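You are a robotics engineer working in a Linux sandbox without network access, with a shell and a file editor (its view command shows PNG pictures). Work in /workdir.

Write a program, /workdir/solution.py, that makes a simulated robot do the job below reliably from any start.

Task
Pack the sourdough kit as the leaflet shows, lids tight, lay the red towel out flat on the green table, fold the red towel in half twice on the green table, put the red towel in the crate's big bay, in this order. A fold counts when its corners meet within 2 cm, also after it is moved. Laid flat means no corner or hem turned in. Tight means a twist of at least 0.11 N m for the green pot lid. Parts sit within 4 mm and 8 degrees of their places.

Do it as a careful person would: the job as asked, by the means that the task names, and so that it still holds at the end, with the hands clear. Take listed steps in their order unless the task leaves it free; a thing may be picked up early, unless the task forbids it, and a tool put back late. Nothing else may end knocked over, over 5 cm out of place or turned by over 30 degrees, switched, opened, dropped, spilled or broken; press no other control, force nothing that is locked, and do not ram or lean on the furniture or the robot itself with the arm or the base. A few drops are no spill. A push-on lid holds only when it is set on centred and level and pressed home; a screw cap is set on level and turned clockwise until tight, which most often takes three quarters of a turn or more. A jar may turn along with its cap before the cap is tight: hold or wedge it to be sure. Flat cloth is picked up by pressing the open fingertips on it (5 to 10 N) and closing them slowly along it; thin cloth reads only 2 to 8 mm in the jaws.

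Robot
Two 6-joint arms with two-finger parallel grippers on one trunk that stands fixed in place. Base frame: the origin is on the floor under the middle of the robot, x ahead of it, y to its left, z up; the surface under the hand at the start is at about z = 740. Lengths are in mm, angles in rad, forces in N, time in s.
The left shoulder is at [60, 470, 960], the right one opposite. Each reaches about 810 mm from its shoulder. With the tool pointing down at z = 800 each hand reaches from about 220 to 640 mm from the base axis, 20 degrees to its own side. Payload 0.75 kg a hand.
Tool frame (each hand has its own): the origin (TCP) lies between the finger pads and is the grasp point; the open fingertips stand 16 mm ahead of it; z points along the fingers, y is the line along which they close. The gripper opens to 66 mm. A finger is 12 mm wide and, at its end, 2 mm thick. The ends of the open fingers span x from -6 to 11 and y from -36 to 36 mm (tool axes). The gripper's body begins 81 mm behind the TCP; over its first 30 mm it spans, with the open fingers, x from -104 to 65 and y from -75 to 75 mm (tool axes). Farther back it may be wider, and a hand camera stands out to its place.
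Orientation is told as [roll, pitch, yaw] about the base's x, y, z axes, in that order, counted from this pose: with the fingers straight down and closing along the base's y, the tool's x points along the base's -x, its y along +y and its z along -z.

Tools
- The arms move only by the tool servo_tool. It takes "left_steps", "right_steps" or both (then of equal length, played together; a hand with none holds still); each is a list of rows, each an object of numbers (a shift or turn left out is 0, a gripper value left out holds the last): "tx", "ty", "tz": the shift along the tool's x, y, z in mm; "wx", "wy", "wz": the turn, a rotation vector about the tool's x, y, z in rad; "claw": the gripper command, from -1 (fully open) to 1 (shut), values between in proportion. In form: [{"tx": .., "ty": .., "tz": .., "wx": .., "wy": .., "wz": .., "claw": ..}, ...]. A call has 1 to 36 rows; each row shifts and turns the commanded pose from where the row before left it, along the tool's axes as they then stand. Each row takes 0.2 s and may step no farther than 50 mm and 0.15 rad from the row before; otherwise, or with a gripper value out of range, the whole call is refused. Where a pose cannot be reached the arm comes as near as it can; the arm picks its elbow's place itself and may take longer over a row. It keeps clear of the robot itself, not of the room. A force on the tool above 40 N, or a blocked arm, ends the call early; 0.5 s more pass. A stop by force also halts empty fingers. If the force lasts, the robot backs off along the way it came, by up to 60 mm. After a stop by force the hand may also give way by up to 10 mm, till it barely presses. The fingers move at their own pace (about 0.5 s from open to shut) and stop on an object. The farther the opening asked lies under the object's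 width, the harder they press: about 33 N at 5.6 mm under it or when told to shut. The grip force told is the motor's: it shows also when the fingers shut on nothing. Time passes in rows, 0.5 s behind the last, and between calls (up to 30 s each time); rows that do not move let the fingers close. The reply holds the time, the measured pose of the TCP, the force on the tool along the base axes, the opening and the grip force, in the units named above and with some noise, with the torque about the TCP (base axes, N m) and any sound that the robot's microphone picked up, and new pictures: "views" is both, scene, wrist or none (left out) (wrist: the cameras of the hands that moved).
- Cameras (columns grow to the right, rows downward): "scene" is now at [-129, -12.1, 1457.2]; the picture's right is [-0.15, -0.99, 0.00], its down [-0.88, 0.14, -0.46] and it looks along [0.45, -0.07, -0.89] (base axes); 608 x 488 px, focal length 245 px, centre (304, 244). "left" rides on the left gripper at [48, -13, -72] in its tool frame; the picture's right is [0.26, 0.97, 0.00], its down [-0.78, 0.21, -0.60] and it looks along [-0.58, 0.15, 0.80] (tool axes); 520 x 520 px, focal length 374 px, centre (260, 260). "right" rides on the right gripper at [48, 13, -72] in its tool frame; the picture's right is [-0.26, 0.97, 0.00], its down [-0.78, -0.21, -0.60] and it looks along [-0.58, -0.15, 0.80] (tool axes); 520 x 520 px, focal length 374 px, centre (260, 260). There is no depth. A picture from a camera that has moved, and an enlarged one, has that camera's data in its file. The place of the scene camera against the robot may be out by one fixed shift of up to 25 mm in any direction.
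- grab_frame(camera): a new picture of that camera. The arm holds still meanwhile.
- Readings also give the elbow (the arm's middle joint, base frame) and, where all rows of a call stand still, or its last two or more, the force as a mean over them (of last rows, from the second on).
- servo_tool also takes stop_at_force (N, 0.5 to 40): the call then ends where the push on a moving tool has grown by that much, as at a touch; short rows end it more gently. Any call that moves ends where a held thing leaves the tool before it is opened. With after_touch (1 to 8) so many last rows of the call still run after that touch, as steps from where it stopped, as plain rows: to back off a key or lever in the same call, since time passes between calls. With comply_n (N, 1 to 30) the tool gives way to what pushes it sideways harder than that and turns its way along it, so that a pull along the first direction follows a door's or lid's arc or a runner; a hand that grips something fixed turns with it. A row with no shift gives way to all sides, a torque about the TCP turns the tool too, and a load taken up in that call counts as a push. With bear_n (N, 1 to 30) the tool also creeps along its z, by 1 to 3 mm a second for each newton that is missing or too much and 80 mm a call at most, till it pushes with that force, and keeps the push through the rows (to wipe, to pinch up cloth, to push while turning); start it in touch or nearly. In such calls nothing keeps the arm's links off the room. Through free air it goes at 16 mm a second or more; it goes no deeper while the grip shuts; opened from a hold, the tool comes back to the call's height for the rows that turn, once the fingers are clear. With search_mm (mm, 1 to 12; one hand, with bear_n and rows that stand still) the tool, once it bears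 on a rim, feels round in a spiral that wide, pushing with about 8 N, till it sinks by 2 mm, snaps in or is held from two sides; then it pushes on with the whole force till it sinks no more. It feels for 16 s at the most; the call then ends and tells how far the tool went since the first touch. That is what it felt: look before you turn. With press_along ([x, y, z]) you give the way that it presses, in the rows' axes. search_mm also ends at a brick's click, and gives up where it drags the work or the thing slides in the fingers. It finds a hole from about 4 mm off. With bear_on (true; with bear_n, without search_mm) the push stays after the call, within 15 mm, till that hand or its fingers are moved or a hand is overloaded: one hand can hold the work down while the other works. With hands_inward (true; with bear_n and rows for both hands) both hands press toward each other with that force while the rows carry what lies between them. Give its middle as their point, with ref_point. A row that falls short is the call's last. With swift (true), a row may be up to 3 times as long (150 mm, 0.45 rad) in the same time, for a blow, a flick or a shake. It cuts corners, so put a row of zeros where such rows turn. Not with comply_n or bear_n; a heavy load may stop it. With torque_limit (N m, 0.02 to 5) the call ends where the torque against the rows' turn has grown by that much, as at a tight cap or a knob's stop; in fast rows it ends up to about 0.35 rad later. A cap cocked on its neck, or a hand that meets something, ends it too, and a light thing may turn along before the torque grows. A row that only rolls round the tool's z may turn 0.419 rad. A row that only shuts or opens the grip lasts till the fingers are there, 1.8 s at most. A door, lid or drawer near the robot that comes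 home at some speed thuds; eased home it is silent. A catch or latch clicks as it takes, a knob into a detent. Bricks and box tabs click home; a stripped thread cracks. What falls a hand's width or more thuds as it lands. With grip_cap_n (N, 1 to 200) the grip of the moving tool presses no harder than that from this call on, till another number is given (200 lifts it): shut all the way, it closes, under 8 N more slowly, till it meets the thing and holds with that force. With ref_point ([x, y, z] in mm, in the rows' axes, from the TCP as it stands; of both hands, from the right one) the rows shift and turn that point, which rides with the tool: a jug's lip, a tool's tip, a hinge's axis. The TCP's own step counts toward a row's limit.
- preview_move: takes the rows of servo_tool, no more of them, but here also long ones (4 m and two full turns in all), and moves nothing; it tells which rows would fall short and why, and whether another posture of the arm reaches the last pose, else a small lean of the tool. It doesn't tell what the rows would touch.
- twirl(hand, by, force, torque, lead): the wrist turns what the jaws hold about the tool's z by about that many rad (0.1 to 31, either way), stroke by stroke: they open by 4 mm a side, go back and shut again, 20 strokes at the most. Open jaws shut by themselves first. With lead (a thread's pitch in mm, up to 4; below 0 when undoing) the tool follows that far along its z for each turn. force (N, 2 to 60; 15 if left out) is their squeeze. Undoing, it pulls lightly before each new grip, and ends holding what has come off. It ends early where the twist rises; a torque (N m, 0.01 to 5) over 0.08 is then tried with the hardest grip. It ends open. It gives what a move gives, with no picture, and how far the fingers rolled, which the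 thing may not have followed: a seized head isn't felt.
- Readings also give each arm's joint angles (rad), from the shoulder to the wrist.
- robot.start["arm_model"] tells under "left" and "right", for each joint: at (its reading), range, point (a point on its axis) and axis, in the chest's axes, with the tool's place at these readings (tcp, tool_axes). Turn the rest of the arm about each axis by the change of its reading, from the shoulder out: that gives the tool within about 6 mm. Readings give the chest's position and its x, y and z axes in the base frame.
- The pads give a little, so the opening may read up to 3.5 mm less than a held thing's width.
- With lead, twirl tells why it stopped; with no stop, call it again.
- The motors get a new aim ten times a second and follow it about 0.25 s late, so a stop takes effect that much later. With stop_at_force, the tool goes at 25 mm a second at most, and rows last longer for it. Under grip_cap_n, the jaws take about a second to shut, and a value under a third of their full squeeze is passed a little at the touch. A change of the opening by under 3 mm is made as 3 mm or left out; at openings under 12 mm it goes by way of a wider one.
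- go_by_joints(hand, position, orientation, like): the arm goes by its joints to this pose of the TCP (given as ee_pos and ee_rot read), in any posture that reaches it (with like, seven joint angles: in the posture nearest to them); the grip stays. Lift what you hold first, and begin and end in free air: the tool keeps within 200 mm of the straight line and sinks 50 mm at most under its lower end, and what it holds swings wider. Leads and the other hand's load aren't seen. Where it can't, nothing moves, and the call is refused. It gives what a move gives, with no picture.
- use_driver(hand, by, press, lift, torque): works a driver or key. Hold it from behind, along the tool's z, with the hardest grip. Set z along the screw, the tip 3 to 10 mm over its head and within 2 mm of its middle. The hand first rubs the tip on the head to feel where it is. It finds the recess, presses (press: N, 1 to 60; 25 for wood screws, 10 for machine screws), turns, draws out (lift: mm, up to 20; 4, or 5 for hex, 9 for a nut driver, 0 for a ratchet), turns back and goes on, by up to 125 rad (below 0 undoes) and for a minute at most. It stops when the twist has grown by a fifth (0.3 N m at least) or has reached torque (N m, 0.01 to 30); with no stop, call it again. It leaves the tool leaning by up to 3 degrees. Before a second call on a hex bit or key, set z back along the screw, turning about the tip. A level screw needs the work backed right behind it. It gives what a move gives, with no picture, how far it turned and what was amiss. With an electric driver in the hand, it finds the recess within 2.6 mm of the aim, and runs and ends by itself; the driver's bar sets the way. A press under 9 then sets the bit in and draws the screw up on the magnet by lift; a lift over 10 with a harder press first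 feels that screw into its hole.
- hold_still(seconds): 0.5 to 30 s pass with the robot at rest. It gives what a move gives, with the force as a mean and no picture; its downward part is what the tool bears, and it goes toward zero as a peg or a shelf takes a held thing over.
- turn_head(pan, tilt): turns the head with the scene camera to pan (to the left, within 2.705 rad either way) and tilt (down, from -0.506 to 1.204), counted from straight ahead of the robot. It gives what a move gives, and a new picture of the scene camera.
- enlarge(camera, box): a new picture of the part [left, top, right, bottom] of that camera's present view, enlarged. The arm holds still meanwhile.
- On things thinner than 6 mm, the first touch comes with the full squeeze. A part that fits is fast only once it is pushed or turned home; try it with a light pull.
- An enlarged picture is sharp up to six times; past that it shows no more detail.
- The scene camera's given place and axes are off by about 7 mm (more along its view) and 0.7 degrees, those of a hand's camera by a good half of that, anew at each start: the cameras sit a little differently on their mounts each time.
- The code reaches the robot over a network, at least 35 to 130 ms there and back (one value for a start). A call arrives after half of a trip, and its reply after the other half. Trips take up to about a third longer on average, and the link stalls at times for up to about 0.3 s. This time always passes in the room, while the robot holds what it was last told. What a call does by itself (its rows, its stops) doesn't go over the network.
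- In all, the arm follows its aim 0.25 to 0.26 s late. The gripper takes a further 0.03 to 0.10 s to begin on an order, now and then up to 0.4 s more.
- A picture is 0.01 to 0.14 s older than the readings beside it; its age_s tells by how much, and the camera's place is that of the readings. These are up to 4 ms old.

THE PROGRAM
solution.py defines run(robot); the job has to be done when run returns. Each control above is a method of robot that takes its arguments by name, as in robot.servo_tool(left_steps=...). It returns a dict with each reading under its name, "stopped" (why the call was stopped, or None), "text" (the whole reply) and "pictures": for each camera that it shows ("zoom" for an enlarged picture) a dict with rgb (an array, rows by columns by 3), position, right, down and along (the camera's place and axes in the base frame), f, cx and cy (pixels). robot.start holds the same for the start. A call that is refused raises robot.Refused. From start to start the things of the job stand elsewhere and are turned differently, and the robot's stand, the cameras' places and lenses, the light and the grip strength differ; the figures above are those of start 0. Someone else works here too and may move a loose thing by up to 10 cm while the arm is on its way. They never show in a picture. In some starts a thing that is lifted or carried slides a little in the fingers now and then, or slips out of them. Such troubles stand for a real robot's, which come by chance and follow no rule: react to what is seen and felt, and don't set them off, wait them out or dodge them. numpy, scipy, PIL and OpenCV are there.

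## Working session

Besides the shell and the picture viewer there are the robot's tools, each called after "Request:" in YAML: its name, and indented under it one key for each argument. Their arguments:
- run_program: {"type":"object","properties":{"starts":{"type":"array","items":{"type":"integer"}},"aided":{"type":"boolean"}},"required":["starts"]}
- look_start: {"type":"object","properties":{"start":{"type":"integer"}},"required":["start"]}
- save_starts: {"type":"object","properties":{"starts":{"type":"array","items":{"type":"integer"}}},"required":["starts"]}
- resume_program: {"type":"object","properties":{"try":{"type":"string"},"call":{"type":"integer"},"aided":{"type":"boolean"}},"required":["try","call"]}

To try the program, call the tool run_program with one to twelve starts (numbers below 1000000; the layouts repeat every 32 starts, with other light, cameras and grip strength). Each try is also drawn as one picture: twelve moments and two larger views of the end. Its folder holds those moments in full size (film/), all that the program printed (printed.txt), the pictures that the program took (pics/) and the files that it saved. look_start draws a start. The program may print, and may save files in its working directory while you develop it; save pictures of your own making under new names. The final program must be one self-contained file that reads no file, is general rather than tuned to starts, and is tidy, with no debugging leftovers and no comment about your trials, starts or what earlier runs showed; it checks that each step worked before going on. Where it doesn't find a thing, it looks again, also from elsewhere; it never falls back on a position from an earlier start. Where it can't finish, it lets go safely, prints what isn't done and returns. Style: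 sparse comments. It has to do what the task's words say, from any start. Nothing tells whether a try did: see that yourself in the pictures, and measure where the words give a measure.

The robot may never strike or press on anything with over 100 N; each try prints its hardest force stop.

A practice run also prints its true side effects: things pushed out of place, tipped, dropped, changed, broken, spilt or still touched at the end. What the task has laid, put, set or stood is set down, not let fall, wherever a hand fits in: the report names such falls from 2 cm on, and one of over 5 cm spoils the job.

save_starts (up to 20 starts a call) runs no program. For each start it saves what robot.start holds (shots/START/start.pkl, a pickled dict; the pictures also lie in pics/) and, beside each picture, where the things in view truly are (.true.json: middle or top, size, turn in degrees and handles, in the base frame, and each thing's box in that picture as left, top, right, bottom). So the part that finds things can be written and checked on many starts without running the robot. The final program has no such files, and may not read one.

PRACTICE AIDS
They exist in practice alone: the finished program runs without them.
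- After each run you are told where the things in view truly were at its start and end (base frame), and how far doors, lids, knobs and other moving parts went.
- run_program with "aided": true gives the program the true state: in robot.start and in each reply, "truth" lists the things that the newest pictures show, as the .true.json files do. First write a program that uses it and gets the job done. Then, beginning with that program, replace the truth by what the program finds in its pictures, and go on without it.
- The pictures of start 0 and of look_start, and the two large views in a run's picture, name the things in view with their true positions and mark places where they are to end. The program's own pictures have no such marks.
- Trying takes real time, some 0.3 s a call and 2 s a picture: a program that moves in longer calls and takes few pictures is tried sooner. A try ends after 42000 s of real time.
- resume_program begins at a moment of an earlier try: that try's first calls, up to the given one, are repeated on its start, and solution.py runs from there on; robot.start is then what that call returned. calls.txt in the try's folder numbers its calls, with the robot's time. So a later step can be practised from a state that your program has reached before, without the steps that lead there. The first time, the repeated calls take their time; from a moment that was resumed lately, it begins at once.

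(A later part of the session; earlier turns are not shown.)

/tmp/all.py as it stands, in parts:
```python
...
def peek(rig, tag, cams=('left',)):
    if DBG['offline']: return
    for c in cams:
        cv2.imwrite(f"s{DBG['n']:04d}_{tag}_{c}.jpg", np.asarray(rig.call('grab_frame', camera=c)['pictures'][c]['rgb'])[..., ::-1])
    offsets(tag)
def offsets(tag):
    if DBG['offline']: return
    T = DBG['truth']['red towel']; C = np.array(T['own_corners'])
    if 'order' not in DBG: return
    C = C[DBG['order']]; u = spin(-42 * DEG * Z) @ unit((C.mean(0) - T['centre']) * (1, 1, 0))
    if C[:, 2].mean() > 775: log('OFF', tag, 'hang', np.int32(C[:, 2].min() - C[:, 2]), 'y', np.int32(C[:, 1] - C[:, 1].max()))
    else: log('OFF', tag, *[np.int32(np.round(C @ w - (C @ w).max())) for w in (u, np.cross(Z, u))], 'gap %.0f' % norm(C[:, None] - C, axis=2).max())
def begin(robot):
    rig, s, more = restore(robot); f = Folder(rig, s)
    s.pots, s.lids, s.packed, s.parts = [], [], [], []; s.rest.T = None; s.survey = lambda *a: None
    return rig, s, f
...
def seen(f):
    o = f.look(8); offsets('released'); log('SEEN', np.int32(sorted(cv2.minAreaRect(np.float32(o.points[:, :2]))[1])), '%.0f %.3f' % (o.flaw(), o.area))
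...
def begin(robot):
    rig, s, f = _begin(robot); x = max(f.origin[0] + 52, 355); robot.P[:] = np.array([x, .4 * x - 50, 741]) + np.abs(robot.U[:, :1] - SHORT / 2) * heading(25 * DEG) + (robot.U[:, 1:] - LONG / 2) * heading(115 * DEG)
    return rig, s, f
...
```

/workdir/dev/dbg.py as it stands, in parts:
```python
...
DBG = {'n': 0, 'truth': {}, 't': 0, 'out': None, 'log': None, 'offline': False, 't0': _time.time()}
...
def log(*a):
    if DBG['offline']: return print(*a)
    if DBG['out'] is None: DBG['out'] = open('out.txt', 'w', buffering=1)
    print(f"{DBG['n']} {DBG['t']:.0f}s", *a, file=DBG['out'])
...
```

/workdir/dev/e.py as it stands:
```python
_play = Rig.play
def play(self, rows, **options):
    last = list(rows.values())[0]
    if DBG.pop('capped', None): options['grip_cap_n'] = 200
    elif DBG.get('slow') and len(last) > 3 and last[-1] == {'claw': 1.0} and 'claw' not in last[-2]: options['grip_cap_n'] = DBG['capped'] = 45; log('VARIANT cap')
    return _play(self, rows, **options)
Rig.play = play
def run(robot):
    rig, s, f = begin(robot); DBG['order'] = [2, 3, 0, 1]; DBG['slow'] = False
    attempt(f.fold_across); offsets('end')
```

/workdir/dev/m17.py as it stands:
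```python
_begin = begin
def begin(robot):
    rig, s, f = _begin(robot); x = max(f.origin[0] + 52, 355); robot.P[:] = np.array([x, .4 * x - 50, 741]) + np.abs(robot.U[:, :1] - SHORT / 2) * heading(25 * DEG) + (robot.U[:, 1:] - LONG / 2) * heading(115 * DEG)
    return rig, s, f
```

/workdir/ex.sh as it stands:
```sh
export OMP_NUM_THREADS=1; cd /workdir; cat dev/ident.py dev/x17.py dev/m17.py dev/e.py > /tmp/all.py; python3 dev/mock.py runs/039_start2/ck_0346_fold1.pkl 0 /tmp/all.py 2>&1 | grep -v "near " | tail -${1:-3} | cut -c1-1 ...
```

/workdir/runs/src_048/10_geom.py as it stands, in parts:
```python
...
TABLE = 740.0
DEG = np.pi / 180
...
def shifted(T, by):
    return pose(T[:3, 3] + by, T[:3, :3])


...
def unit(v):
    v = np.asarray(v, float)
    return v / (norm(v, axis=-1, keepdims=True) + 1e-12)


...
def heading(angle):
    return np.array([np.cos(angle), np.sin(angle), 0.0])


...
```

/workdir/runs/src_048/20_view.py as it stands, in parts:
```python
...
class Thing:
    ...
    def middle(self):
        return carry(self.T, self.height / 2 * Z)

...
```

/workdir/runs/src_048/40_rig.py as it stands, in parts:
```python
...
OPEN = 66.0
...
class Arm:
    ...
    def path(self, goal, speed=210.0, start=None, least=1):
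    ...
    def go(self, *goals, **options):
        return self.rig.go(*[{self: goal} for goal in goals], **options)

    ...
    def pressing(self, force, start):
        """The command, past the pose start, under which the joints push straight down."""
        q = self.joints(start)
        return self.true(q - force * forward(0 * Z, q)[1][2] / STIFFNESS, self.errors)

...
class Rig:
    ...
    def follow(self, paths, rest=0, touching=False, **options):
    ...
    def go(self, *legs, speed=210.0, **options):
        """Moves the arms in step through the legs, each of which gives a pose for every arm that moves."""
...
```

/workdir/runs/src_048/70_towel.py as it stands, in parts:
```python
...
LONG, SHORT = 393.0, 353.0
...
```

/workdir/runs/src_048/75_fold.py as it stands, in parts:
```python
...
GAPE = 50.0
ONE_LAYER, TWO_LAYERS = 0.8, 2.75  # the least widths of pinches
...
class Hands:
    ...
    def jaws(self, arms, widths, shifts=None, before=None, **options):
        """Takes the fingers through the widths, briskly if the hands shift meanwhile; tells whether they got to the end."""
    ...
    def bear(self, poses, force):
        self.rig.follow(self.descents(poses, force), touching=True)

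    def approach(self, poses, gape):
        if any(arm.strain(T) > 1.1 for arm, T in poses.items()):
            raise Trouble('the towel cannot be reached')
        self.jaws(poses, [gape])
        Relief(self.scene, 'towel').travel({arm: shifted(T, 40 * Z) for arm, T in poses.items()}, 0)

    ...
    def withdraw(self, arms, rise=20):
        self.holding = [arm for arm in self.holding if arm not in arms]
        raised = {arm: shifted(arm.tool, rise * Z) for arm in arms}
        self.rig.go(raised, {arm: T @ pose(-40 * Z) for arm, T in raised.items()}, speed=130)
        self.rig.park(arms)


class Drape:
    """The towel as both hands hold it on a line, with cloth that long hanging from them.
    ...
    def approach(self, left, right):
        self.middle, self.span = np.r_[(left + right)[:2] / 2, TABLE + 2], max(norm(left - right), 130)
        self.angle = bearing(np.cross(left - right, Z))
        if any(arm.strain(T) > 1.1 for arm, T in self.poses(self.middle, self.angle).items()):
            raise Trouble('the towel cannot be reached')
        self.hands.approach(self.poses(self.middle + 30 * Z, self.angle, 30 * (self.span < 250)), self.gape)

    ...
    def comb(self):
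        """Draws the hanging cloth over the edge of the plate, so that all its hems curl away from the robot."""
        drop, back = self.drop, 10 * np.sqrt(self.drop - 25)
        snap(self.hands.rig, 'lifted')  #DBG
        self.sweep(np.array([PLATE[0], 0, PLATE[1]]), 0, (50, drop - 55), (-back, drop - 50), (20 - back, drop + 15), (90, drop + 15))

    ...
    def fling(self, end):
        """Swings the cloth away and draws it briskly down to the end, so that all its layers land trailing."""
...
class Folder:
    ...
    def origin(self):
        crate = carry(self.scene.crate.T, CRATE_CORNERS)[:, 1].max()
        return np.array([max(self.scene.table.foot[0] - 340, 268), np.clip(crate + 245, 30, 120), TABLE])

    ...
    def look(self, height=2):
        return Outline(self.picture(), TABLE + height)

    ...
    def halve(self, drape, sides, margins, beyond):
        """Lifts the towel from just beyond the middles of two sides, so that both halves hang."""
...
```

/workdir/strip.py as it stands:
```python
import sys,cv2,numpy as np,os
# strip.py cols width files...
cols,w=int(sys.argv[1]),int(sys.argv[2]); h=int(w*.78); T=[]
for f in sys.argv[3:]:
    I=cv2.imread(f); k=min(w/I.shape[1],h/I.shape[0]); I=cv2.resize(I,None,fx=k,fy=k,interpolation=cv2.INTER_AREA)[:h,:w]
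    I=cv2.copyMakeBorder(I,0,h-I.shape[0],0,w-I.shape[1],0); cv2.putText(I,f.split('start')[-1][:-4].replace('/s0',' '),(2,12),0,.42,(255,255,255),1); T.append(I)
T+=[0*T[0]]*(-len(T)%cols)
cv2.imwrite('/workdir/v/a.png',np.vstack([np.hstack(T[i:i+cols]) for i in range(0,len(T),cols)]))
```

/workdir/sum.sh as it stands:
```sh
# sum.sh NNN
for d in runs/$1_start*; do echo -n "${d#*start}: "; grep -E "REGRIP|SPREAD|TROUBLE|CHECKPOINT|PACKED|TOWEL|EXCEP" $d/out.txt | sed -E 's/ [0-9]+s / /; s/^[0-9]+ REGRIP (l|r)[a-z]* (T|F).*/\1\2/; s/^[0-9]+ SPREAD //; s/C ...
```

Request:
run_program:
  starts: [96,98,101,105,108,112,114,117,119,123,125,127]
  aided: true

```text
start 96: the program ran to its end; ended at 2097 s after 1433 calls; force stops 0; side effects: sk towel is still touched; picture: runs/048_start96/film.png
truly, at the start (base frame, mm): sourdough kit crate middle [567.0, -420.0, 758.0], turned -146.0 degrees; starter pot middle [504.0, 285.0, 771.0], turned 110.0 degrees; flour pot middle [333.0, 466.0, 768.0], turned -43.0 degrees; seed pot middle [601.0, 205.0, 765.0], turned 9.0 degrees; salt pot middle [330.0, 351.0, 762.0], turned -121.0 degrees; round flour brush middle [403.0, 417.0, 768.0], turned -93.0 degrees; small bowl scraper middle [411.0, 307.0, 776.0], turned -72.0 degrees; green pot lid middle [308.0, 278.0, 747.0], turned 84.0 degrees; yellow pot lid middle [496.0, 99.0, 747.0], turned 173.0 degrees; purple pot lid middle [533.0, 443.0, 747.0], turned -25.0 degrees; blue pot lid middle [357.0, 114.0, 747.0], turned 46.0 degrees; red towel middle [414.0, -28.0, 757.0], its own corners [[471.0, 8.0, 741.0], [531.0, -96.0, 743.0], [353.0, -21.0, 748.0], [348.0, 95.0, 752.0]], 26% lying open; green table top [600.0, -70.0, 740.0],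 turned -90.0 degrees; crate's big bay top [601.0, -472.0, 745.0], turned -146.0 degrees; scraper rest middle [411.0, 307.0, 749.0], turned -72.0 degrees
truly, at the end (base frame, mm): sourdough kit crate middle [473.0, -463.0, 758.0], turned -10.0 degrees; starter pot middle [368.0, -607.0, 776.0], turned 25.0 degrees; flour pot middle [443.0, -621.0, 773.0], turned 37.0 degrees; salt pot middle [532.0, -570.0, 767.0], turned -25.0 degrees; round flour brush middle [375.0, -542.0, 773.0], turned -30.0 degrees; small bowl scraper middle [456.0, -555.0, 775.0], turned 170.0 degrees; red towel middle [517.0, -35.0, 749.0], its own corners [[530.0, -120.0, 758.0], [589.0, 166.0, 748.0], [585.0, -87.0, 761.0], [377.0, -91.0, 741.0]], 35% lying open; green table top [600.0, -70.0, 740.0], turned -90.0 degrees; crate's big bay top [484.0, -402.0, 745.0], turned -10.0 degrees; sourdough kit leaflet middle [794.0, 244.0, 873.0], turned -80.0 degrees; scraper rest middle [305.0, 494.0, 749.0], turned 1.0 degrees

start 98: the program ran to its end; ended at 2463 s after 1583 calls; force stops 0; side effects: sk towel is still touched; picture: runs/048_start98/film.png
truly, at the start (base frame, mm): sourdough kit crate middle [602.0, -340.0, 758.0], turned -119.0 degrees; starter pot middle [514.0, 232.0, 771.0], turned 154.0 degrees; flour pot middle [348.0, 358.0, 768.0], turned -118.0 degrees; seed pot middle [606.0, 86.0, 765.0], turned -117.0 degrees; salt pot middle [610.0, 406.0, 762.0], turned -74.0 degrees; round flour brush middle [424.0, 236.0, 768.0], turned 0.0 degrees; small bowl scraper middle [533.0, 440.0, 776.0], turned -112.0 degrees; green pot lid middle [603.0, 278.0, 747.0], turned 161.0 degrees; yellow pot lid middle [488.0, 96.0, 747.0], turned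 -158.0 degrees; purple pot lid middle [507.0, 334.0, 747.0], turned -180.0 degrees; blue pot lid middle [320.0, 178.0, 747.0], turned -120.0 degrees; red towel middle [410.0, -37.0, 758.0], its own corners [[470.0, 22.0, 741.0], [540.0, -83.0, 752.0], [350.0, -58.0, 741.0], [351.0, 77.0, 741.0]], 29% lying open; green table top [600.0, -20.0, 740.0], turned -90.0 degrees; crate's big bay top [656.0, -370.0, 745.0], turned -119.0 degrees; scraper rest middle [533.0, 440.0, 749.0], turned -112.0 degrees; sourdough kit leaflet middle [779.0, 267.0, 873.0], turned -91.0 degrees
truly, at the end (base frame, mm): sourdough kit crate middle [462.0, -436.0, 758.0], turned -10.0 degrees; starter pot middle [358.0, -582.0, 776.0], turned 93.0 degrees; flour pot middle [433.0, -595.0, 773.0], turned -97.0 degrees; round flour brush middle [366.0, -516.0, 773.0], turned 36.0 degrees; small bowl scraper middle [447.0, -527.0, 775.0], turned -10.0 degrees; green pot lid middle [358.0, -582.0, 804.0], turned -125.0 degrees; yellow pot lid middle [433.0, -595.0, 798.0], turned -153.0 degrees; red towel middle [391.0, 46.0, 744.0], its own corners [[487.0, 130.0, 758.0], [489.0, 127.0, 743.0], [489.0, 127.0, 741.0], [465.0, 135.0, 741.0]], 26% lying open; green table top [600.0, -20.0, 740.0], turned -90.0 degrees; scraper rest middle [305.0, 498.0, 749.0], turned -179.0 degrees

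start 101: the program ran to its end; ended at 2312 s after 1556 calls; force stops 0; side effects: sk towel is still touched; picture: runs/048_start101/film.png
truly, at the start (base frame, mm): sourdough kit crate middle [478.0, -492.0, 758.0], turned -89.0 degrees; starter pot middle [485.0, 62.0, 771.0], turned 122.0 degrees; flour pot middle [667.0, -205.0, 768.0], turned 166.0 degrees; seed pot middle [453.0, -22.0, 765.0], turned 79.0 degrees; salt pot middle [280.0, 84.0, 762.0], turned -31.0 degrees; round flour brush middle [544.0, 327.0, 768.0], turned -80.0 degrees; small bowl scraper middle [353.0, 211.0, 776.0], turned -56.0 degrees; green pot lid middle [266.0, 176.0, 747.0], turned 6.0 degrees; yellow pot lid middle [447.0, 311.0, 747.0], turned 174.0 degrees; purple pot lid middle [353.0, 354.0, 747.0], turned -138.0 degrees; blue pot lid middle [382.0, 122.0, 747.0], turned -69.0 degrees; red towel middle [356.0, -183.0, 758.0], its own corners [[409.0, -142.0, 741.0], [472.0, -243.0, 754.0], [276.0, -189.0, 741.0], [297.0, -80.0, 741.0]], 25% lying open; green table top [550.0, -170.0, 740.0], turned -90.0 degrees; crate's big bay top [540.0, -491.0, 745.0], turned -89.0 degrees; scraper rest middle [353.0, 211.0, 749.0], turned -56.0 degrees; sourdough kit leaflet middle [736.0, 170.0, 873.0], turned -82.0 degrees
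truly, at the end (base frame, mm): sourdough kit crate middle [473.0, -489.0, 758.0], turned -11.0 degrees; starter pot middle [364.0, -632.0, 776.0], turned -37.0 degrees; flour pot middle [441.0, -646.0, 773.0], turned -99.0 degrees; seed pot middle [518.0, -661.0, 770.0], turned 52.0 degrees; salt pot middle [531.0, -596.0, 767.0], turned 42.0 degrees; round flour brush middle [374.0, -567.0, 773.0], turned -121.0 degrees; small bowl scraper middle [454.0, -581.0, 775.0], turned 169.0 degrees; green pot lid middle [364.0, -632.0, 804.0], turned -2.0 degrees; blue pot lid middle [531.0, -596.0, 786.0], turned -22.0 degrees; red towel middle [476.0, 5.0, 745.0], its own corners [[553.0, -156.0, 750.0], [376.0, -190.0, 741.0], [284.0, 179.0, 741.0], [571.0, 195.0, 744.0]], 77% lying open; green table top [550.0, -170.0, 740.0], turned -90.0 degrees; crate's big bay top [485.0, -428.0, 745.0], turned -11.0 degrees; sourdough kit leaflet middle [738.0, 170.0, 873.0], turned -82.0 degrees; scraper rest middle [297.0, 393.0, 749.0], turned 0.0 degrees

start 105: the program ran to its end; ended at 2181 s after 1536 calls; force stops 0; side effects: sk towel is still touched; picture: runs/048_start105/film.png
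truly, at the start (base frame, mm): sourdough kit crate middle [528.0, -401.0, 758.0], turned 94.0 degrees; starter pot middle [554.0, 55.0, 771.0], turned 168.0 degrees; flour pot middle [326.0, 391.0, 768.0], turned -178.0 degrees; seed pot middle [339.0, 188.0, 765.0], turned -93.0 degrees; salt pot middle [389.0, 66.0, 762.0], turned -116.0 degrees; round flour brush middle [642.0, 268.0, 768.0], turned 125.0 degrees; small bowl scraper middle [410.0, 321.0, 776.0], turned -72.0 degrees; green pot lid middle [281.0, 308.0, 747.0], turned -74.0 degrees; yellow pot lid middle [651.0, -135.0, 747.0], turned 50.0 degrees; purple pot lid middle [544.0, 215.0, 747.0], turned -141.0 degrees; blue pot lid middle [427.0, -11.0, 747.0], turned 90.0 degrees; red towel middle [430.0, -118.0, 759.0], its own corners [[481.0, -69.0, 741.0], [550.0, -166.0, 741.0], [351.0, -127.0, 741.0], [335.0, -5.0, 751.0]], 27% lying open; green table top [600.0, -120.0, 740.0], turned -90.0 degrees; crate's big bay top [466.0, -406.0, 745.0], turned 94.0 degrees; scraper rest middle [410.0, 321.0, 749.0], turned -72.0 degrees
truly, at the end (base frame, mm): sourdough kit crate middle [453.0, -462.0, 758.0], turned 25.0 degrees; starter pot middle [451.0, -641.0, 776.0], turned -13.0 degrees; round flour brush middle [420.0, -584.0, 773.0], turned -90.0 degrees; purple pot lid middle [593.0, -575.0, 792.0], turned 14.0 degrees; blue pot lid middle [564.0, -513.0, 786.0], turned 12.0 degrees; red towel middle [391.0, 58.0, 745.0], its own corners [[291.0, -128.0, 761.0], [565.0, -109.0, 741.0], [527.0, 129.0, 744.0], [281.0, 245.0, 746.0]], 72% lying open; green table top [600.0, -120.0, 740.0], turned -90.0 degrees; crate's big bay top [426.0, -406.0, 745.0], turned 25.0 degrees; scraper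 rest middle [304.0, 450.0, 749.0], turned 0.0 degrees

start 108: the program ran to its end; ended at 2190 s after 1403 calls; force stops 0; side effects: sk towel is still touched; picture: runs/048_start108/film.png
truly, at the start (base frame, mm): sourdough kit crate middle [555.0, -440.0, 758.0], turned -128.0 degrees; starter pot middle [574.0, 159.0, 771.0], turned 53.0 degrees; flour pot middle [304.0, 194.0, 768.0], turned 16.0 degrees; seed pot middle [608.0, -154.0, 765.0], turned 57.0 degrees; salt pot middle [319.0, 86.0, 762.0], turned -25.0 degrees; round flour brush middle [492.0, -13.0, 768.0], turned 56.0 degrees; small bowl scraper middle [551.0, 275.0, 776.0], turned -101.0 degrees; green pot lid middle [657.0, 264.0, 747.0], turned 146.0 degrees; yellow pot lid middle [604.0, 394.0, 747.0], turned -170.0 degrees; purple pot lid middle [405.0, 38.0, 747.0], turned -60.0 degrees; blue pot lid middle [492.0, 187.0, 747.0], turned 136.0 degrees; red towel middle [430.0, -118.0, 759.0], its own corners [[481.0, -69.0, 741.0], [550.0, -166.0, 741.0], [351.0, -127.0, 741.0], [335.0, -5.0, 751.0]], 27% lying open; green table top [600.0, -120.0, 740.0], turned -90.0 degrees; crate's big bay top [604.0, -478.0, 745.0], turned -128.0 degrees; scraper rest middle [551.0, 275.0, 749.0], turned -101.0 degrees
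truly, at the end (base frame, mm): sourdough kit crate middle [510.0, -431.0, 758.0], turned -8.0 degrees; starter pot middle [412.0, -581.0, 776.0], turned 44.0 degrees; flour pot middle [487.0, -590.0, 773.0], turned 82.0 degrees; seed pot middle [565.0, -601.0, 770.0], turned -147.0 degrees; salt pot middle [574.0, -535.0, 767.0], turned 87.0 degrees; round flour brush middle [415.0, -514.0, 773.0], turned 167.0 degrees; small bowl scraper middle [497.0, -524.0, 775.0], turned 172.0 degrees; green pot lid middle [412.0, -581.0, 804.0], turned -117.0 degrees; yellow pot lid middle [487.0, -590.0, 798.0], turned -147.0 degrees; purple pot lid middle [565.0, -601.0, 792.0], turned 7.0 degrees; blue pot lid middle [574.0, -535.0, 786.0], turned 159.0 degrees; red towel middle [432.0, 41.0, 1090.0], its own corners [[397.0, 73.0, 1027.0], [401.0, 192.0, 1157.0], [351.0, -11.0, 917.0], [423.0, -135.0, 1144.0]], 25% lying open; green table top [600.0, -120.0, 740.0], turned -90.0 degrees; crate's big bay top [518.0, -370.0, 745.0], turned -8.0 degrees

start 112: the program ran to its end; ended at 2420 s after 1585 calls; force stops 0; side effects: sk towel is still touched; picture: runs/048_start112/film.png
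truly, at the start (base frame, mm): sourdough kit crate middle [492.0, -316.0, 758.0], turned 167.0 degrees; starter pot middle [674.0, 67.0, 771.0], turned 15.0 degrees; flour pot middle [460.0, 335.0, 768.0], turned -122.0 degrees; seed pot middle [535.0, 458.0, 765.0], turned 25.0 degrees; salt pot middle [411.0, 197.0, 762.0], turned 152.0 degrees; round flour brush middle [636.0, 571.0, 768.0], turned -101.0 degrees; small bowl scraper middle [368.0, 425.0, 776.0], turned -100.0 degrees; green pot lid middle [584.0, 378.0, 747.0], turned 9.0 degrees; yellow pot lid middle [517.0, 250.0, 747.0], turned -109.0 degrees; purple pot lid middle [450.0, 548.0, 747.0], turned 72.0 degrees; blue pot lid middle [350.0, 284.0, 747.0], turned -85.0 degrees; red towel middle [480.0, 32.0, 759.0], its own corners [[531.0, 81.0, 741.0], [600.0, -16.0, 741.0], [401.0, 23.0, 741.0], [385.0, 145.0, 751.0]], 27% lying open; green table top [650.0, 30.0, 740.0], turned -90.0 degrees; crate's big bay top [478.0, -376.0, 745.0], turned 167.0 degrees; scraper rest middle [368.0, 425.0, 749.0], turned -100.0 degrees
truly, at the end (base frame, mm): sourdough kit crate middle [506.0, -409.0, 758.0], turned 1.0 degrees; starter pot middle [432.0, -572.0, 776.0], turned 98.0 degrees; flour pot middle [510.0, -570.0, 773.0], turned 44.0 degrees; seed pot middle [588.0, -568.0, 770.0], turned 162.0 degrees; salt pot middle [586.0, -502.0, 767.0], turned -27.0 degrees; round flour brush middle [426.0, -506.0, 773.0], turned -27.0 degrees; small bowl scraper middle [508.0, -501.0, 775.0], turned -179.0 degrees; green pot lid middle [432.0, -572.0, 804.0], turned -118.0 degrees; yellow pot lid middle [510.0, -570.0, 798.0], turned 12.0 degrees; purple pot lid middle [588.0, -568.0, 792.0], turned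 179.0 degrees; blue pot lid middle [586.0, -502.0, 786.0], turned 48.0 degrees; red towel middle [473.0, 31.0, 742.0], its own corners [[658.0, 221.0, 746.0], [303.0, 235.0, 741.0], [308.0, -165.0, 741.0], [631.0, -168.0, 743.0]], 96% lying open; green table top [650.0, 30.0, 740.0], turned -90.0 degrees; scraper rest middle [367.0, 425.0, 749.0], turned -100.0 degrees

start 114: the program ran to its end; ended at 2542 s after 1630 calls; force stops 1, the hardest at 40 N; side effects: none; picture: runs/048_start114/film.png
truly, at the start (base frame, mm): sourdough kit crate middle [505.0, -374.0, 758.0], turned 69.0 degrees; starter pot middle [562.0, 239.0, 771.0], turned -140.0 degrees; flour pot middle [671.0, 363.0, 768.0], turned 161.0 degrees; seed pot middle [418.0, 473.0, 765.0], turned -110.0 degrees; salt pot middle [450.0, 191.0, 762.0], turned 73.0 degrees; round flour brush middle [615.0, 434.0, 768.0], turned 104.0 degrees; small bowl scraper middle [485.0, 345.0, 776.0], turned -111.0 degrees; green pot lid middle [320.0, 168.0, 747.0], turned -124.0 degrees; yellow pot lid middle [650.0, 258.0, 747.0], turned 89.0 degrees; purple pot lid middle [326.0, 504.0, 747.0], turned 31.0 degrees; blue pot lid middle [404.0, 301.0, 747.0], turned 178.0 degrees; red towel middle [430.0, -18.0, 759.0], its own corners [[481.0, 31.0, 741.0], [550.0, -66.0, 741.0], [351.0, -27.0, 741.0], [335.0, 95.0, 751.0]], 27% lying open; green table top [600.0, -20.0, 740.0], turned -90.0 degrees; crate's big bay top [447.0, -352.0, 745.0], turned 69.0 degrees; scraper rest middle [485.0, 345.0, 749.0], turned -111.0 degrees
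truly, at the end (base frame, mm): sourdough kit crate middle [440.0, -448.0, 758.0], turned 28.0 degrees; starter pot middle [446.0, -626.0, 776.0], turned 41.0 degrees; flour pot middle [515.0, -590.0, 773.0], turned 25.0 degrees; seed pot middle [584.0, -554.0, 770.0], turned 97.0 degrees; salt pot middle [554.0, -496.0, 767.0], turned -3.0 degrees; round flour brush middle [412.0, -570.0, 773.0], turned -18.0 degrees; small bowl scraper middle [484.0, -530.0, 775.0], turned -152.0 degrees; green pot lid middle [446.0, -626.0, 804.0], turned -64.0 degrees; yellow pot lid middle [515.0, -590.0, 798.0], turned -65.0 degrees; purple pot lid middle [584.0, -554.0, 792.0], turned -167.0 degrees; blue pot lid middle [554.0, -496.0, 786.0], turned 100.0 degrees; red towel middle [430.0, 22.0, 742.0], its own corners [[608.0, 218.0, 741.0], [304.0, 176.0, 743.0], [274.0, -168.0, 741.0], [600.0, -177.0, 744.0]], 97% lying open; green table top [600.0, -20.0, 740.0], turned -90.0 degrees; crate's big bay top [411.0, -393.0, 745.0], turned 28.0 degrees; scraper rest middle [304.0, 496.0, 749.0], turned -180.0 degrees

start 117: the program ran to its end; ended at 2259 s after 1480 calls; force stops 0; side effects: sk towel is still touched; picture: runs/048_start117/film.png
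truly, at the start (base frame, mm): sourdough kit crate middle [516.0, -483.0, 758.0], turned 97.0 degrees; starter pot middle [500.0, 146.0, 771.0], turned -93.0 degrees; flour pot middle [686.0, 279.0, 768.0], turned -169.0 degrees; seed pot middle [395.0, 169.0, 765.0], turned 134.0 degrees; salt pot middle [635.0, 366.0, 762.0], turned 144.0 degrees; round flour brush middle [429.0, 368.0, 768.0], turned -83.0 degrees; small bowl scraper middle [315.0, 175.0, 776.0], turned -107.0 degrees; green pot lid middle [349.0, 300.0, 747.0], turned -67.0 degrees; yellow pot lid middle [546.0, 14.0, 747.0], turned -103.0 degrees; purple pot lid middle [559.0, 408.0, 747.0], turned -102.0 degrees; blue pot lid middle [421.0, 104.0, 747.0], turned 89.0 degrees; red towel middle [430.0, -118.0, 759.0], its own corners [[481.0, -69.0, 741.0], [550.0, -166.0, 741.0], [351.0, -127.0, 741.0], [335.0, -5.0, 751.0]], 27% lying open; green table top [600.0, -120.0, 740.0], turned -90.0 degrees; crate's big bay top [455.0, -491.0, 745.0], turned 97.0 degrees; scraper rest middle [315.0, 175.0, 749.0], turned -107.0 degrees
truly, at the end (base frame, mm): sourdough kit crate middle [475.0, -436.0, 758.0], turned 25.0 degrees; starter pot middle [471.0, -614.0, 776.0], turned 54.0 degrees; flour pot middle [543.0, -581.0, 773.0], turned -53.0 degrees; salt pot middle [585.0, -490.0, 767.0], turned 34.0 degrees; round flour brush middle [440.0, -556.0, 773.0], turned 47.0 degrees; small bowl scraper middle [516.0, -522.0, 775.0], turned -155.0 degrees; green pot lid middle [471.0, -614.0, 804.0], turned -100.0 degrees; yellow pot lid middle [543.0, -581.0, 798.0], turned 42.0 degrees; blue pot lid middle [585.0, -490.0, 786.0], turned -81.0 degrees; red towel middle [544.0, 9.0, 746.0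], its own corners [[573.0, -171.0, 745.0], [396.0, -25.0, 755.0], [634.0, 256.0, 741.0], [405.0, 29.0, 755.0]], 42% lying open; green table top [600.0, -120.0, 740.0], turned -90.0 degrees; crate's big bay top [448.0, -380.0, 745.0], turned 25.0 degrees; scraper rest middle [306.0, 450.0, 749.0], turned 0.0 degrees; sourdough kit leaflet middle [833.0, 188.0, 873.0], turned -91.0 degrees

start 119: the program ran to its end; ended at 2279 s after 1516 calls; force stops 0; side effects: none; picture: runs/048_start119/film.png
truly, at the start (base frame, mm): sourdough kit crate middle [525.0, -359.0, 758.0], turned -53.0 degrees; starter pot middle [595.0, 266.0, 771.0], turned 128.0 degrees; flour pot middle [504.0, 412.0, 768.0], turned 4.0 degrees; seed pot middle [534.0, 490.0, 765.0], turned -32.0 degrees; salt pot middle [538.0, 162.0, 762.0], turned -4.0 degrees; round flour brush middle [616.0, 120.0, 768.0], turned -81.0 degrees; small bowl scraper middle [478.0, 302.0, 776.0], turned -93.0 degrees; green pot lid middle [344.0, 444.0, 747.0], turned 95.0 degrees; yellow pot lid middle [396.0, 114.0, 747.0], turned 91.0 degrees; purple pot lid middle [433.0, 449.0, 747.0], turned 112.0 degrees; blue pot lid middle [324.0, 135.0, 747.0], turned -18.0 degrees; red towel middle [473.0, 12.0, 759.0], its own corners [[527.0, 66.0, 741.0], [595.0, -30.0, 744.0], [402.0, -1.0, 741.0], [389.0, 127.0, 760.0]], 27% lying open; green table top [600.0, -20.0, 740.0], turned -90.0 degrees; crate's big bay top [575.0, -321.0, 745.0], turned -53.0 degrees; scraper rest middle [478.0, 302.0, 749.0], turned -93.0 degrees
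truly, at the end (base frame, mm): sourdough kit crate middle [457.0, -415.0, 758.0], turned -9.0 degrees; starter pot middle [353.0, -562.0, 776.0], turned 69.0 degrees; flour pot middle [431.0, -574.0, 773.0], turned -141.0 degrees; seed pot middle [509.0, -587.0, 770.0], turned -158.0 degrees; salt pot middle [520.0, -521.0, 767.0], turned -109.0 degrees; round flour brush middle [361.0, -496.0, 773.0], turned -149.0 degrees; small bowl scraper middle [442.0, -506.0, 775.0], turned 170.0 degrees; green pot lid middle [353.0, -562.0, 804.0], turned 100.0 degrees; yellow pot lid middle [431.0, -574.0, 798.0], turned 9.0 degrees; purple pot lid middle [509.0, -587.0, 792.0], turned 28.0 degrees; blue pot lid middle [520.0, -521.0, 786.0], turned -118.0 degrees; red towel middle [416.0, 44.0, 745.0], its own corners [[518.0, 119.0, 741.0], [482.0, 118.0, 741.0], [504.0, 135.0, 748.0], [517.0, 119.0, 748.0]], 27% lying open; green table top [600.0, -20.0, 740.0], turned -90.0 degrees; crate's big bay top [467.0, -354.0, 745.0], turned -9.0 degrees; scraper rest middle [305.0, 502.0, 749.0], turned 1.0 degrees

start 123: the program ran to its end; ended at 2253 s after 1517 calls; force stops 0; side effects: sk towel is still touched; picture: runs/048_start123/film.png
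truly, at the start (base frame, mm): sourdough kit crate middle [484.0, -457.0, 758.0], turned 26.0 degrees; starter pot middle [629.0, 137.0, 771.0], turned 170.0 degrees; flour pot middle [374.0, 135.0, 768.0], turned 34.0 degrees; seed pot middle [577.0, 1.0, 765.0], turned 15.0 degrees; salt pot middle [574.0, -116.0, 762.0], turned 121.0 degrees; round flour brush middle [679.0, 219.0, 768.0], turned 138.0 degrees; small bowl scraper middle [453.0, 281.0, 776.0], turned -114.0 degrees; green pot lid middle [320.0, 243.0, 747.0], turned 131.0 degrees; yellow pot lid middle [500.0, 136.0, 747.0], turned 81.0 degrees; purple pot lid middle [358.0, 328.0, 747.0], turned 29.0 degrees; blue pot lid middle [567.0, 375.0, 747.0], turned -166.0 degrees; red towel middle [413.0, -84.0, 761.0], its own corners [[458.0, -48.0, 741.0], [538.0, -131.0, 756.0], [343.0, -77.0, 741.0], [399.0, 29.0, 766.0]], 25% lying open; crate's big bay top [457.0, -401.0, 745.0], turned 26.0 degrees; scraper rest middle [453.0, 281.0, 749.0], turned -114.0 degrees
truly, at the end (base frame, mm): sourdough kit crate middle [484.0, -457.0, 758.0], turned 26.0 degrees; starter pot middle [483.0, -636.0, 776.0], turned -31.0 degrees; flour pot middle [554.0, -602.0, 773.0], turned -59.0 degrees; seed pot middle [626.0, -568.0, 770.0], turned -153.0 degrees; salt pot middle [597.0, -509.0, 767.0], turned 105.0 degrees; round flour brush middle [453.0, -578.0, 773.0], turned -47.0 degrees; small bowl scraper middle [525.0, -540.0, 775.0], turned 26.0 degrees; green pot lid middle [483.0, -636.0, 804.0], turned -114.0 degrees; yellow pot lid middle [554.0, -602.0, 798.0], turned -15.0 degrees; blue pot lid middle [597.0, -509.0, 786.0], turned 66.0 degrees; red towel middle [435.0, -51.0, 773.0],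 its own corners [[550.0, -149.0, 878.0], [457.0, -131.0, 747.0], [200.0, 16.0, 719.0], [446.0, 5.0, 744.0]], 28% lying open; green table top [600.0, -120.0, 740.0], turned -90.0 degrees; crate's big bay top [457.0, -401.0, 745.0], turned 26.0 degrees; scraper rest middle [305.0, 448.0, 749.0], turned 0.0 degrees

start 125: the program ran to its end; ended at 2650 s after 1593 calls; force stops 2, the hardest at 44 N; side effects: sk towel is still touched; picture: runs/048_start125/film.png
truly, at the start (base frame, mm): sourdough kit crate middle [492.0, -303.0, 758.0], turned -151.0 degrees; starter pot middle [447.0, 445.0, 771.0], turned 110.0 degrees; flour pot middle [605.0, 98.0, 768.0], turned -58.0 degrees; seed pot middle [615.0, 204.0, 765.0], turned 168.0 degrees; salt pot middle [507.0, 214.0, 762.0], turned -85.0 degrees; round flour brush middle [540.0, 381.0, 768.0], turned 80.0 degrees; small bowl scraper middle [349.0, 444.0, 776.0], turned -103.0 degrees; green pot lid middle [382.0, 249.0, 747.0], turned -48.0 degrees; yellow pot lid middle [575.0, 291.0, 747.0], turned 76.0 degrees; purple pot lid middle [560.0, 512.0, 747.0], turned -1.0 degrees; blue pot lid middle [253.0, 206.0, 747.0], turned 34.0 degrees; red towel middle [395.0, 42.0, 758.0], its own corners [[436.0, 90.0, 741.0], [504.0, -11.0, 747.0], [303.0, 23.0, 741.0], [316.0, 138.0, 747.0]], 24% lying open; green table top [550.0, 30.0, 740.0], turned -90.0 degrees; crate's big bay top [522.0, -357.0, 745.0], turned -151.0 degrees; scraper rest middle [349.0, 444.0, 749.0], turned -103.0 degrees
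truly, at the end (base frame, mm): sourdough kit crate middle [452.0, -411.0, 758.0], turned -5.0 degrees; starter pot middle [447.0, 445.0, 771.0], turned 110.0 degrees; seed pot middle [653.0, 283.0, 765.0], turned 172.0 degrees; salt pot middle [503.0, 222.0, 762.0], turned -80.0 degrees; round flour brush middle [540.0, 381.0, 768.0], turned 80.0 degrees; small bowl scraper middle [490.0, -260.0, 747.0], turned -6.0 degrees; green pot lid middle [383.0, 250.0, 747.0], turned -47.0 degrees; yellow pot lid middle [568.0, 322.0, 747.0], turned 66.0 degrees; purple pot lid middle [560.0, 512.0, 747.0], turned -1.0 degrees; blue pot lid middle [233.0, 216.0, 747.0], turned 49.0 degrees; red towel middle [308.0, -6.0, 1047.0], its own corners [[278.0, 164.0, 1163.0], [343.0, 173.0, 910.0], [359.0, -196.0, 881.0], [277.0, -168.0, 1165.0]], 24% lying open; green table top [550.0, 30.0, 740.0], turned -90.0 degrees; crate's big bay top [457.0, -349.0, 745.0], turned -5.0 degrees

start 127: the program ran to its end; ended at 2290 s after 1493 calls; force stops 0; side effects: sk towel is still touched; picture: runs/048_start127/film.png
truly, at the start (base frame, mm): sourdough kit crate middle [455.0, -521.0, 758.0], turned 167.0 degrees; starter pot middle [596.0, 135.0, 771.0], turned -101.0 degrees; flour pot middle [390.0, 344.0, 768.0], turned -138.0 degrees; seed pot middle [441.0, -3.0, 765.0], turned -171.0 degrees; salt pot middle [618.0, -75.0, 762.0], turned 35.0 degrees; round flour brush middle [525.0, 41.0, 768.0], turned 57.0 degrees; small bowl scraper middle [365.0, 225.0, 776.0], turned -53.0 degrees; green pot lid middle [491.0, 236.0, 747.0], turned 152.0 degrees; yellow pot lid middle [515.0, 374.0, 747.0], turned -57.0 degrees; purple pot lid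 middle [264.0, 153.0, 747.0], turned -8.0 degrees; blue pot lid middle [259.0, 38.0, 747.0], turned -7.0 degrees; red towel middle [370.0, -145.0, 758.0], its own corners [[415.0, -102.0, 741.0], [486.0, -186.0, 744.0], [278.0, -163.0, 741.0], [298.0, -25.0, 741.0]], 27% lying open; green table top [550.0, -170.0, 740.0], turned -90.0 degrees; crate's big bay top [441.0, -581.0, 745.0], turned 167.0 degrees; scraper rest middle [365.0, 225.0, 749.0], turned -53.0 degrees
truly, at the end (base frame, mm): sourdough kit crate middle [500.0, -447.0, 758.0], turned 28.0 degrees; seed pot middle [643.0, -553.0, 770.0], turned 20.0 degrees; salt pot middle [613.0, -495.0, 767.0], turned -163.0 degrees; purple pot lid middle [643.0, -553.0, 792.0], turned 109.0 degrees; blue pot lid middle [613.0, -495.0, 786.0], turned 63.0 degrees; red towel middle [436.0, 34.0, 743.0], its own corners [[284.0, -124.0, 747.0], [606.0, -151.0, 742.0], [605.0, 238.0, 741.0], [295.0, 195.0, 741.0]], 92% lying open; green table top [550.0, -170.0, 740.0], turned -90.0 degrees; crate's big bay top [471.0, -393.0, 745.0], turned 28.0 degrees; scraper rest middle [289.0, 401.0, 749.0], turned 0.0 degrees
```

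```bash
cd /workdir && bash sum.sh 048 420; cd dev; export OMP_NUM_THREADS=1; python3 t95.py 048 | cut -c1-160
```

```text
101: 307 !blue pot slipped 663 PACKED 10 757 aside lF lT rF rF rT N 924 flat 957 fold1 982 !!second fold 991 aside rF rT N F N X F 1234 flat 1267 !!first fold 1276 aside rF lF lF rF rF lF lF lT rF rF lT rF rF lF 1504 !towel cannot be reached lF lT 

105: 61 !scraper slipped 677 !purple lid does not snap  803 PACKED 10 898 aside lF rT N 1006 flat 1040 fold1 1066 !!second fold 1075 aside rF rT lF lT rF rT lF lF rF rF lF lF rF rF rT lF lF lT rF rF rT lF lF rT N 

108: 562 PACKED 10 674 aside lF rF 725 !towel cannot be reached rF lT N F N X F 955 flat 988 fold1 1013 !!second fold 1022 aside rF lF lF rF rF rT lF lT rF rF lF lF rF rF rT lF lF rF rF rT lF lF 

112: 695 PACKED 10 840 aside rF lF lF rF rF lT N 1007 flat 1040 fold1 1066 !!second fold 1075 aside rF rT N X F N 1298 flat 1331 !!first fold 1340 aside rF rT lF lF rF rF N F N 

114: 651 !crate keeps moving 761 PACKED 10 834 aside lF rT lF lF rT N X F 1059 flat 1092 fold1 1117 fold2 1147 TOWEL True 1177 aside lF rT N F 1312 flat 1345 fold1 1370 !!second fold 1379 aside rF rT N F N N 

117: 650 PACKED 10 744 aside lF rT N 854 flat 887 fold1 913 !!second fold 922 aside rF rT lF lF rF rF rT lF lT rF rF lF rF lF lF rT N F N F X F rF lT 

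119: 660 PACKED 10 751 aside rF lF lF rF rF lF lF rT N 944 flat 977 fold1 1003 fold2 1034 TOWEL True 1063 aside lF rT N 1168 flat 1201 !!first fold 1210 aside rF lF lF rT lF lF rF rF lT N 1417 flat 1450 fold1 1476 fold2 1490 !fingers miss the folded  1507 !fingers miss the folded  

123: 230 !yellow pot slipped 712 PACKED 10 743 aside rF lT rF rF rT N F N F lF rT N F X F 1183 flat 1216 fold1 1241 fold2 1272 TOWEL True 1301 aside lT rF rT lF lT rF rF lF rF rF rT lF 

125: 251 !scraper does not go into  460 !scraper does not go into  689 TROUBLE an arm is held up 706 !scraper is no longer wher 715 !scraper cannot be reached 721 !scraper cannot be reached 727 !scraper cannot be reached 733 !scraper cannot be reached 739 !scraper cannot be reached 745 !scraper cannot be reached 751 !scraper cannot be reached 757 !scraper cannot be reached 763 !scraper cannot be reached 769 !scraper canno

127: 94 !brush is no longer where i 291 !purple pot slipped 664 PACKED 10 806 aside rF lF lF rF rF lF lF rT N X 1042 flat 1075 fold1 1100 !!second fold 1111 aside rF lF lF rF rF lF lF rF rF lT N X F X N 

96: 676 PACKED 10 809 aside rF lT 890 flat 923 fold1 949 fold2 980 TOWEL True 1009 aside lT rF rT lF lF rF rF rT lF lF lT rF rT lF lF 1245 !towel cannot be reached lF 1258 !towel cannot be reached rT lF lF rF rF lF lF rT lF lF 

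98: 123 !brush slipped 700 PACKED 10 834 aside rF lT rF rT lT N 999 flat 1032 fold1 1057 !!second fold 1066 aside rF rT N 1180 flat 1213 fold1 1242 !!second fold 1251 aside rF rT N X F N X 1526 flat 1559 fold1 

48/101 972 pre [208, 207, 178, 179] hung [0, -1, 0, -4] end x [-13, -6, 0, -4] y [0, -16, -15, -10] gap 21 - rej | 3.5/6.2
48/105 1056 pre [215, 216, 173, 175] hung [-4, 0, -1, -9] end x [-17, -1, 0, -4] y [-17, -29, -13, 0] gap 29 - rej | 4.5/3.6
48/108 1003 pre [191, 198, 196, 198] hung [-12, 0, -8, -18] end x [-18, -3, 0, -10] y [-11, -18, -19, 0] gap 22 - rej | 4.3/5.7
48/112 1056 pre [198, 199, 196, 192] hung [-8, -5, 0, -11] end x [-17, -8, 0, -4] y [0, -11, -10, -11] gap 19 - rej | 4.5/5.2
48/114 1107 pre [202, 205, 184, 188] hung [-17, 0, -6, -7] end x [-19, 0, -1, 0] y [0, -15, -10, -1] gap 24 14  | 3.1/2.9
48/114 1360 pre [202, 201, 187, 185] hung [-7, 0, 0, -14] end x [-13, -4, 0, -15] y [-10, -14, -25, 0] gap 29 - rej | 5.0/5.7
48/117 903 pre [207, 212, 181, 183] hung [-23, 0, 0, -30] end x [-54, -39, 0, -40] y [-19, -115, -122, 0] gap 128 - rej | 7.3/3.8
48/119 993 pre [208, 206, 184, 182] hung [-1, -3, 0, -10] end x [-16, -9, 0, -5] y [0, -14, -7, -4] gap 17 19  | 3.3/3.6
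48/119 1466 pre [203, 211, 181, 180] hung [-12, 0, -5, -7] end x [-37, -1, 0, -8] y [-15, -15, -14, 0] gap 37 -  | 3.9/3.6
48/123 1231 pre [203, 196, 195, 187] hung [-5, -5, 0, -15] end x [-19, -5, 0, -9] y [-2, -12, 0, -4] gap 20 28  | 3.0/5.7
48/127 1090 pre [202, 208, 182, 182] hung [-8, 0, -36, -36] end x [-13, 0, -29, -28] y [-41, -50, -7, 0] gap 57 - rej | 4.0/3.7
48/96 939 pre [206, 210, 186, 186] hung [-2, 0, 0, -12] end x [-16, -1, 0, -8] y [-4, -13, -8, 0] gap 17 10  | 2.9/5.0
48/98 1047 pre [186, 187, 206, 205] hung [-8, 0, -3, -11] end x [-22, -1, 0, -4] y [-5, -18, -14, 0] gap 24 - rej | 5.2/3.8
48/98 1232 pre [187, 179, 214, 207] hung [-6, -4, 0, -26] end x [-18, -11, 0, -21] y [-4, -16, -20, 0] gap 29 - rej | 2.1/5.9 3.4/5.9
```

```bash
cd /workdir/dev && export OMP_NUM_THREADS=1 && sed -e 's/^        print(d\[9:\].*$/        print(d[9:].replace("_start","\/"),"f1 y",np.int32(np.round([(A[o[0]]-A[o[1]])@u,(A[o[3]]-A[o[2]])@u])),"x",np.int32(np.round([(A[o[0]]-A[o[1]])@-w,(A[o[3]]-A[o[2]])@w])),"hung x",(H[o,0]-H[o[1],0]),"y",H[o,1]-H[o[1],1],"end dy",E[o[0],1]-E[o[1],1],E[o[3],1]-E[o[2],1],"z",E[o,2]-740,*([(cl(B[0])[o]-cl(B[0])[o[1]]*(1,1,0)-(0,0,745)).T.tolist()] if B else []))/' t95.py > t114.py && python3 t114.py 048 | cut -c1-200
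```

```text
48/101 f1 y [11  6] x [2 1] hung x [-21   0  32  36] y [ 5  0 -8 -2] end dy 16 5 z [ 2  1 11 11]
48/105 f1 y [8 9] x [0 2] hung x [-22   0  11  21] y [ 3  0  3 17] end dy 12 13 z [1 2 1 3]
48/108 f1 y [3 8] x [-7  2] hung x [-29   0   6   4] y [ 1  0 -2 19] end dy 7 19 z [1 2 6 1]
48/112 f1 y [5 2] x [ 0 -5] hung x [-14   0  24  41] y [ 2  0  1 -1] end dy 11 -1 z [3 5 5 8]
48/114 f1 y [5 7] x [-3  4] hung x [-25   0  21  26] y [ 3  0 -6  6] end dy 15 9 z [1 1 3 4] [[-9, 0, -3, -9], [-7, 0, -2, -5], [1, 6, 8, 15]]
48/114 f1 y [ 4 11] x [ 1 -2] hung x [-16   0   3  10] y [ 0  0 -8 15] end dy 4 25 z [4 5 3 2]
48/117 f1 y [8 6] x [-5  2] hung x [-40   0  31   3] y [101   0   4 118] end dy 96 122 z [ 1  1 11  1]
48/119 f1 y [7 3] x [ 2 -2] hung x [-19   0   5  23] y [11  0  2  2] end dy 14 3 z [1 3 2 6] [[-8, 0, -4, -3], [-1, 0, 1, -17], [1, 2, 3, 9]]
48/119 f1 y [10 13] x [-8 -1] hung x [-26   0  24  31] y [-1  0 -6  9] end dy 0 14 z [1 1 7 8]
48/123 f1 y [-5  0] x [ 7 -8] hung x [-3  0  7 32] y [ 5  0 12  5] end dy 10 -4 z [ 1  1  1 19] [[-7, 0, -7, 10], [-7, 0, -2, -11], [1, 3, 10, 23]]
48/127 f1 y [7 8] x [-6  0] hung x [-30   0 -11  12] y [ 2  0 25 31] end dy 9 7 z [3 1 1 8]
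48/96 f1 y [4 1] x [-4  0] hung x [-27   0   1   8] y [-7  0  2  9] end dy 9 8 z [1 2 5 5] [[-9, 0, -5, -9], [-5, 0, 0, -3], [1, 2, 5, 6]]
48/98 f1 y [ 9 10] x [-1 -1] hung x [-4  0 18 35] y [ 9  0  0 13] end dy 13 14 z [1 1 1 7]
48/98 f1 y [ 5 18] x [ 8 -7] hung x [-10   0  14  32] y [13  0  0 23] end dy 12 20 z [1 1 7 1]
```

```bash
cd /workdir && python3 strip.py 4 320 $(for s in 96 114 119 123; do ls runs/048_start$s/s*towed.jpg | head -1; done) $(for s in 96 114 119 123; do n=$(ls runs/048_start$s/s*towed.jpg | head -1); ls runs/048_start$s/s*.jpg | grep -A1 $n | tail -1; done) && for s in 96 114 119 123; do grep -h "CLOTH END" runs/048_start$s/out.txt | head -1 | cut -c1-130; done
```

```text
986 1314s   CLOTH END [[430, -279, 750], [426, -283, 751], [426, -285, 746], [434, -280, 747]] 0.26 769.0 {}
1153 1654s   CLOTH END [[297, -311, 751], [288, -318, 746], [287, -316, 758], [294, -313, 753]] 0.26 771.0 {}
1040 1445s   CLOTH END [[411, -226, 748], [412, -243, 754], [406, -228, 746], [415, -227, 747]] 0.25 771.0 {}
1278 1845s   CLOTH END [[340, -331, 746], [347, -323, 748], [339, -326, 755], [356, -333, 767]] 0.26 769.0 {}
```

View /workdir/v/a.png

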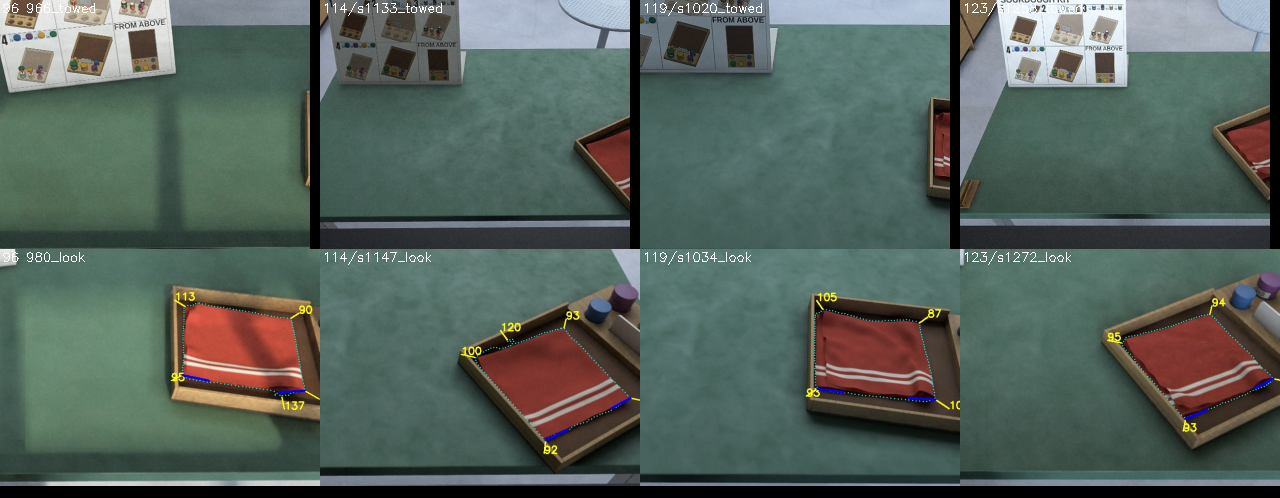

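```bash
cd /workdir && export OMP_NUM_THREADS=1 && cat > dev/x19.py <<'E'
def f1(tag):
    if DBG['offline']: return
    C = np.array(DBG['truth']['red towel']['own_corners']); u = heading(25 * DEG); v = heading(115 * DEG)
    log('OFF1', tag, 'across', np.round([(C[2] - C[3]) @ u, (C[1] - C[0]) @ u]), 'along', np.round([(C[2] - C[3]) @ v, (C[1] - C[0]) @ v]), 'at', np.round(C[[2, 1]] @ u))
def drag(rig, poses, by, force, speed=40):
    rig.follow({arm: arm.path(arm.pressing(force, shifted(T, by)), speed, arm.aim) for arm, T in poses.items()}, touching=True)
    return {arm: shifted(T, by) for arm, T in poses.items()}
E
cat dev/x19.py - > dev/e.py <<'E'
def run(robot):
    rig, s, f = begin(robot); DBG['order'] = [2, 3, 0, 1]; h = f.hands
    o = f.look(3); f1('start'); nr, fr, fl, nl = o.corners; a = unit(nl - nr); u = np.cross(a, Z)
    d = Drape(h, 100, gape=0); d.approach(nl - 18 * a + 8 * u, nr + 18 * a + 8 * u); poses = d.poses(d.middle, d.angle)
    h.bear(poses, 4); peek(rig, 'f1 pressed'); f1('pressed'); poses = drag(rig, poses, -14 * u, 4); f1('dragged'); h.withdraw(poses); f1('off')
    d = Drape(h, (LONG - GAPE) / 2, forces=(20, 23), least=1 if DBG['offline'] else TWO_LAYERS, stride=OPEN, grip_cap_n=45)
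    f.halve(d, [2, 0], (24, 12), 5); d.comb(); d.fling(np.array([f.origin[0] + 67, 40, TABLE]))
    poses = d.poses(np.r_[d.middle[:2], TABLE + 4] - 21 * X, 0)
    h.jaws(h.holding, (12, 16, 16), {arm: -5 * X for arm in poses}); rig.go({arm: shifted(arm.tool, 9 * Z) for arm in poses})
    h.jaws(h.holding, (19, 22, 22), {arm: -16 * X for arm in poses}); peek(rig, 'tipped')
    h.bear(poses, 4); peek(rig, 'pressed'); poses = drag(rig, poses, -15 * X, 4); peek(rig, 'dragged')
    poses = drag(rig, poses, -20 * X, 4, 200); offsets('jerked')
    h.withdraw(poses); seen(f)
E
bash ex.sh 3
```

```text
  look 0.21 51 [166.84 169.21 285.29 139.96] [[360, -41], [500, -136], [459, 145], [321, 120]]
SEEN [154 241] 51 0.206
time 57.60000000000022
```

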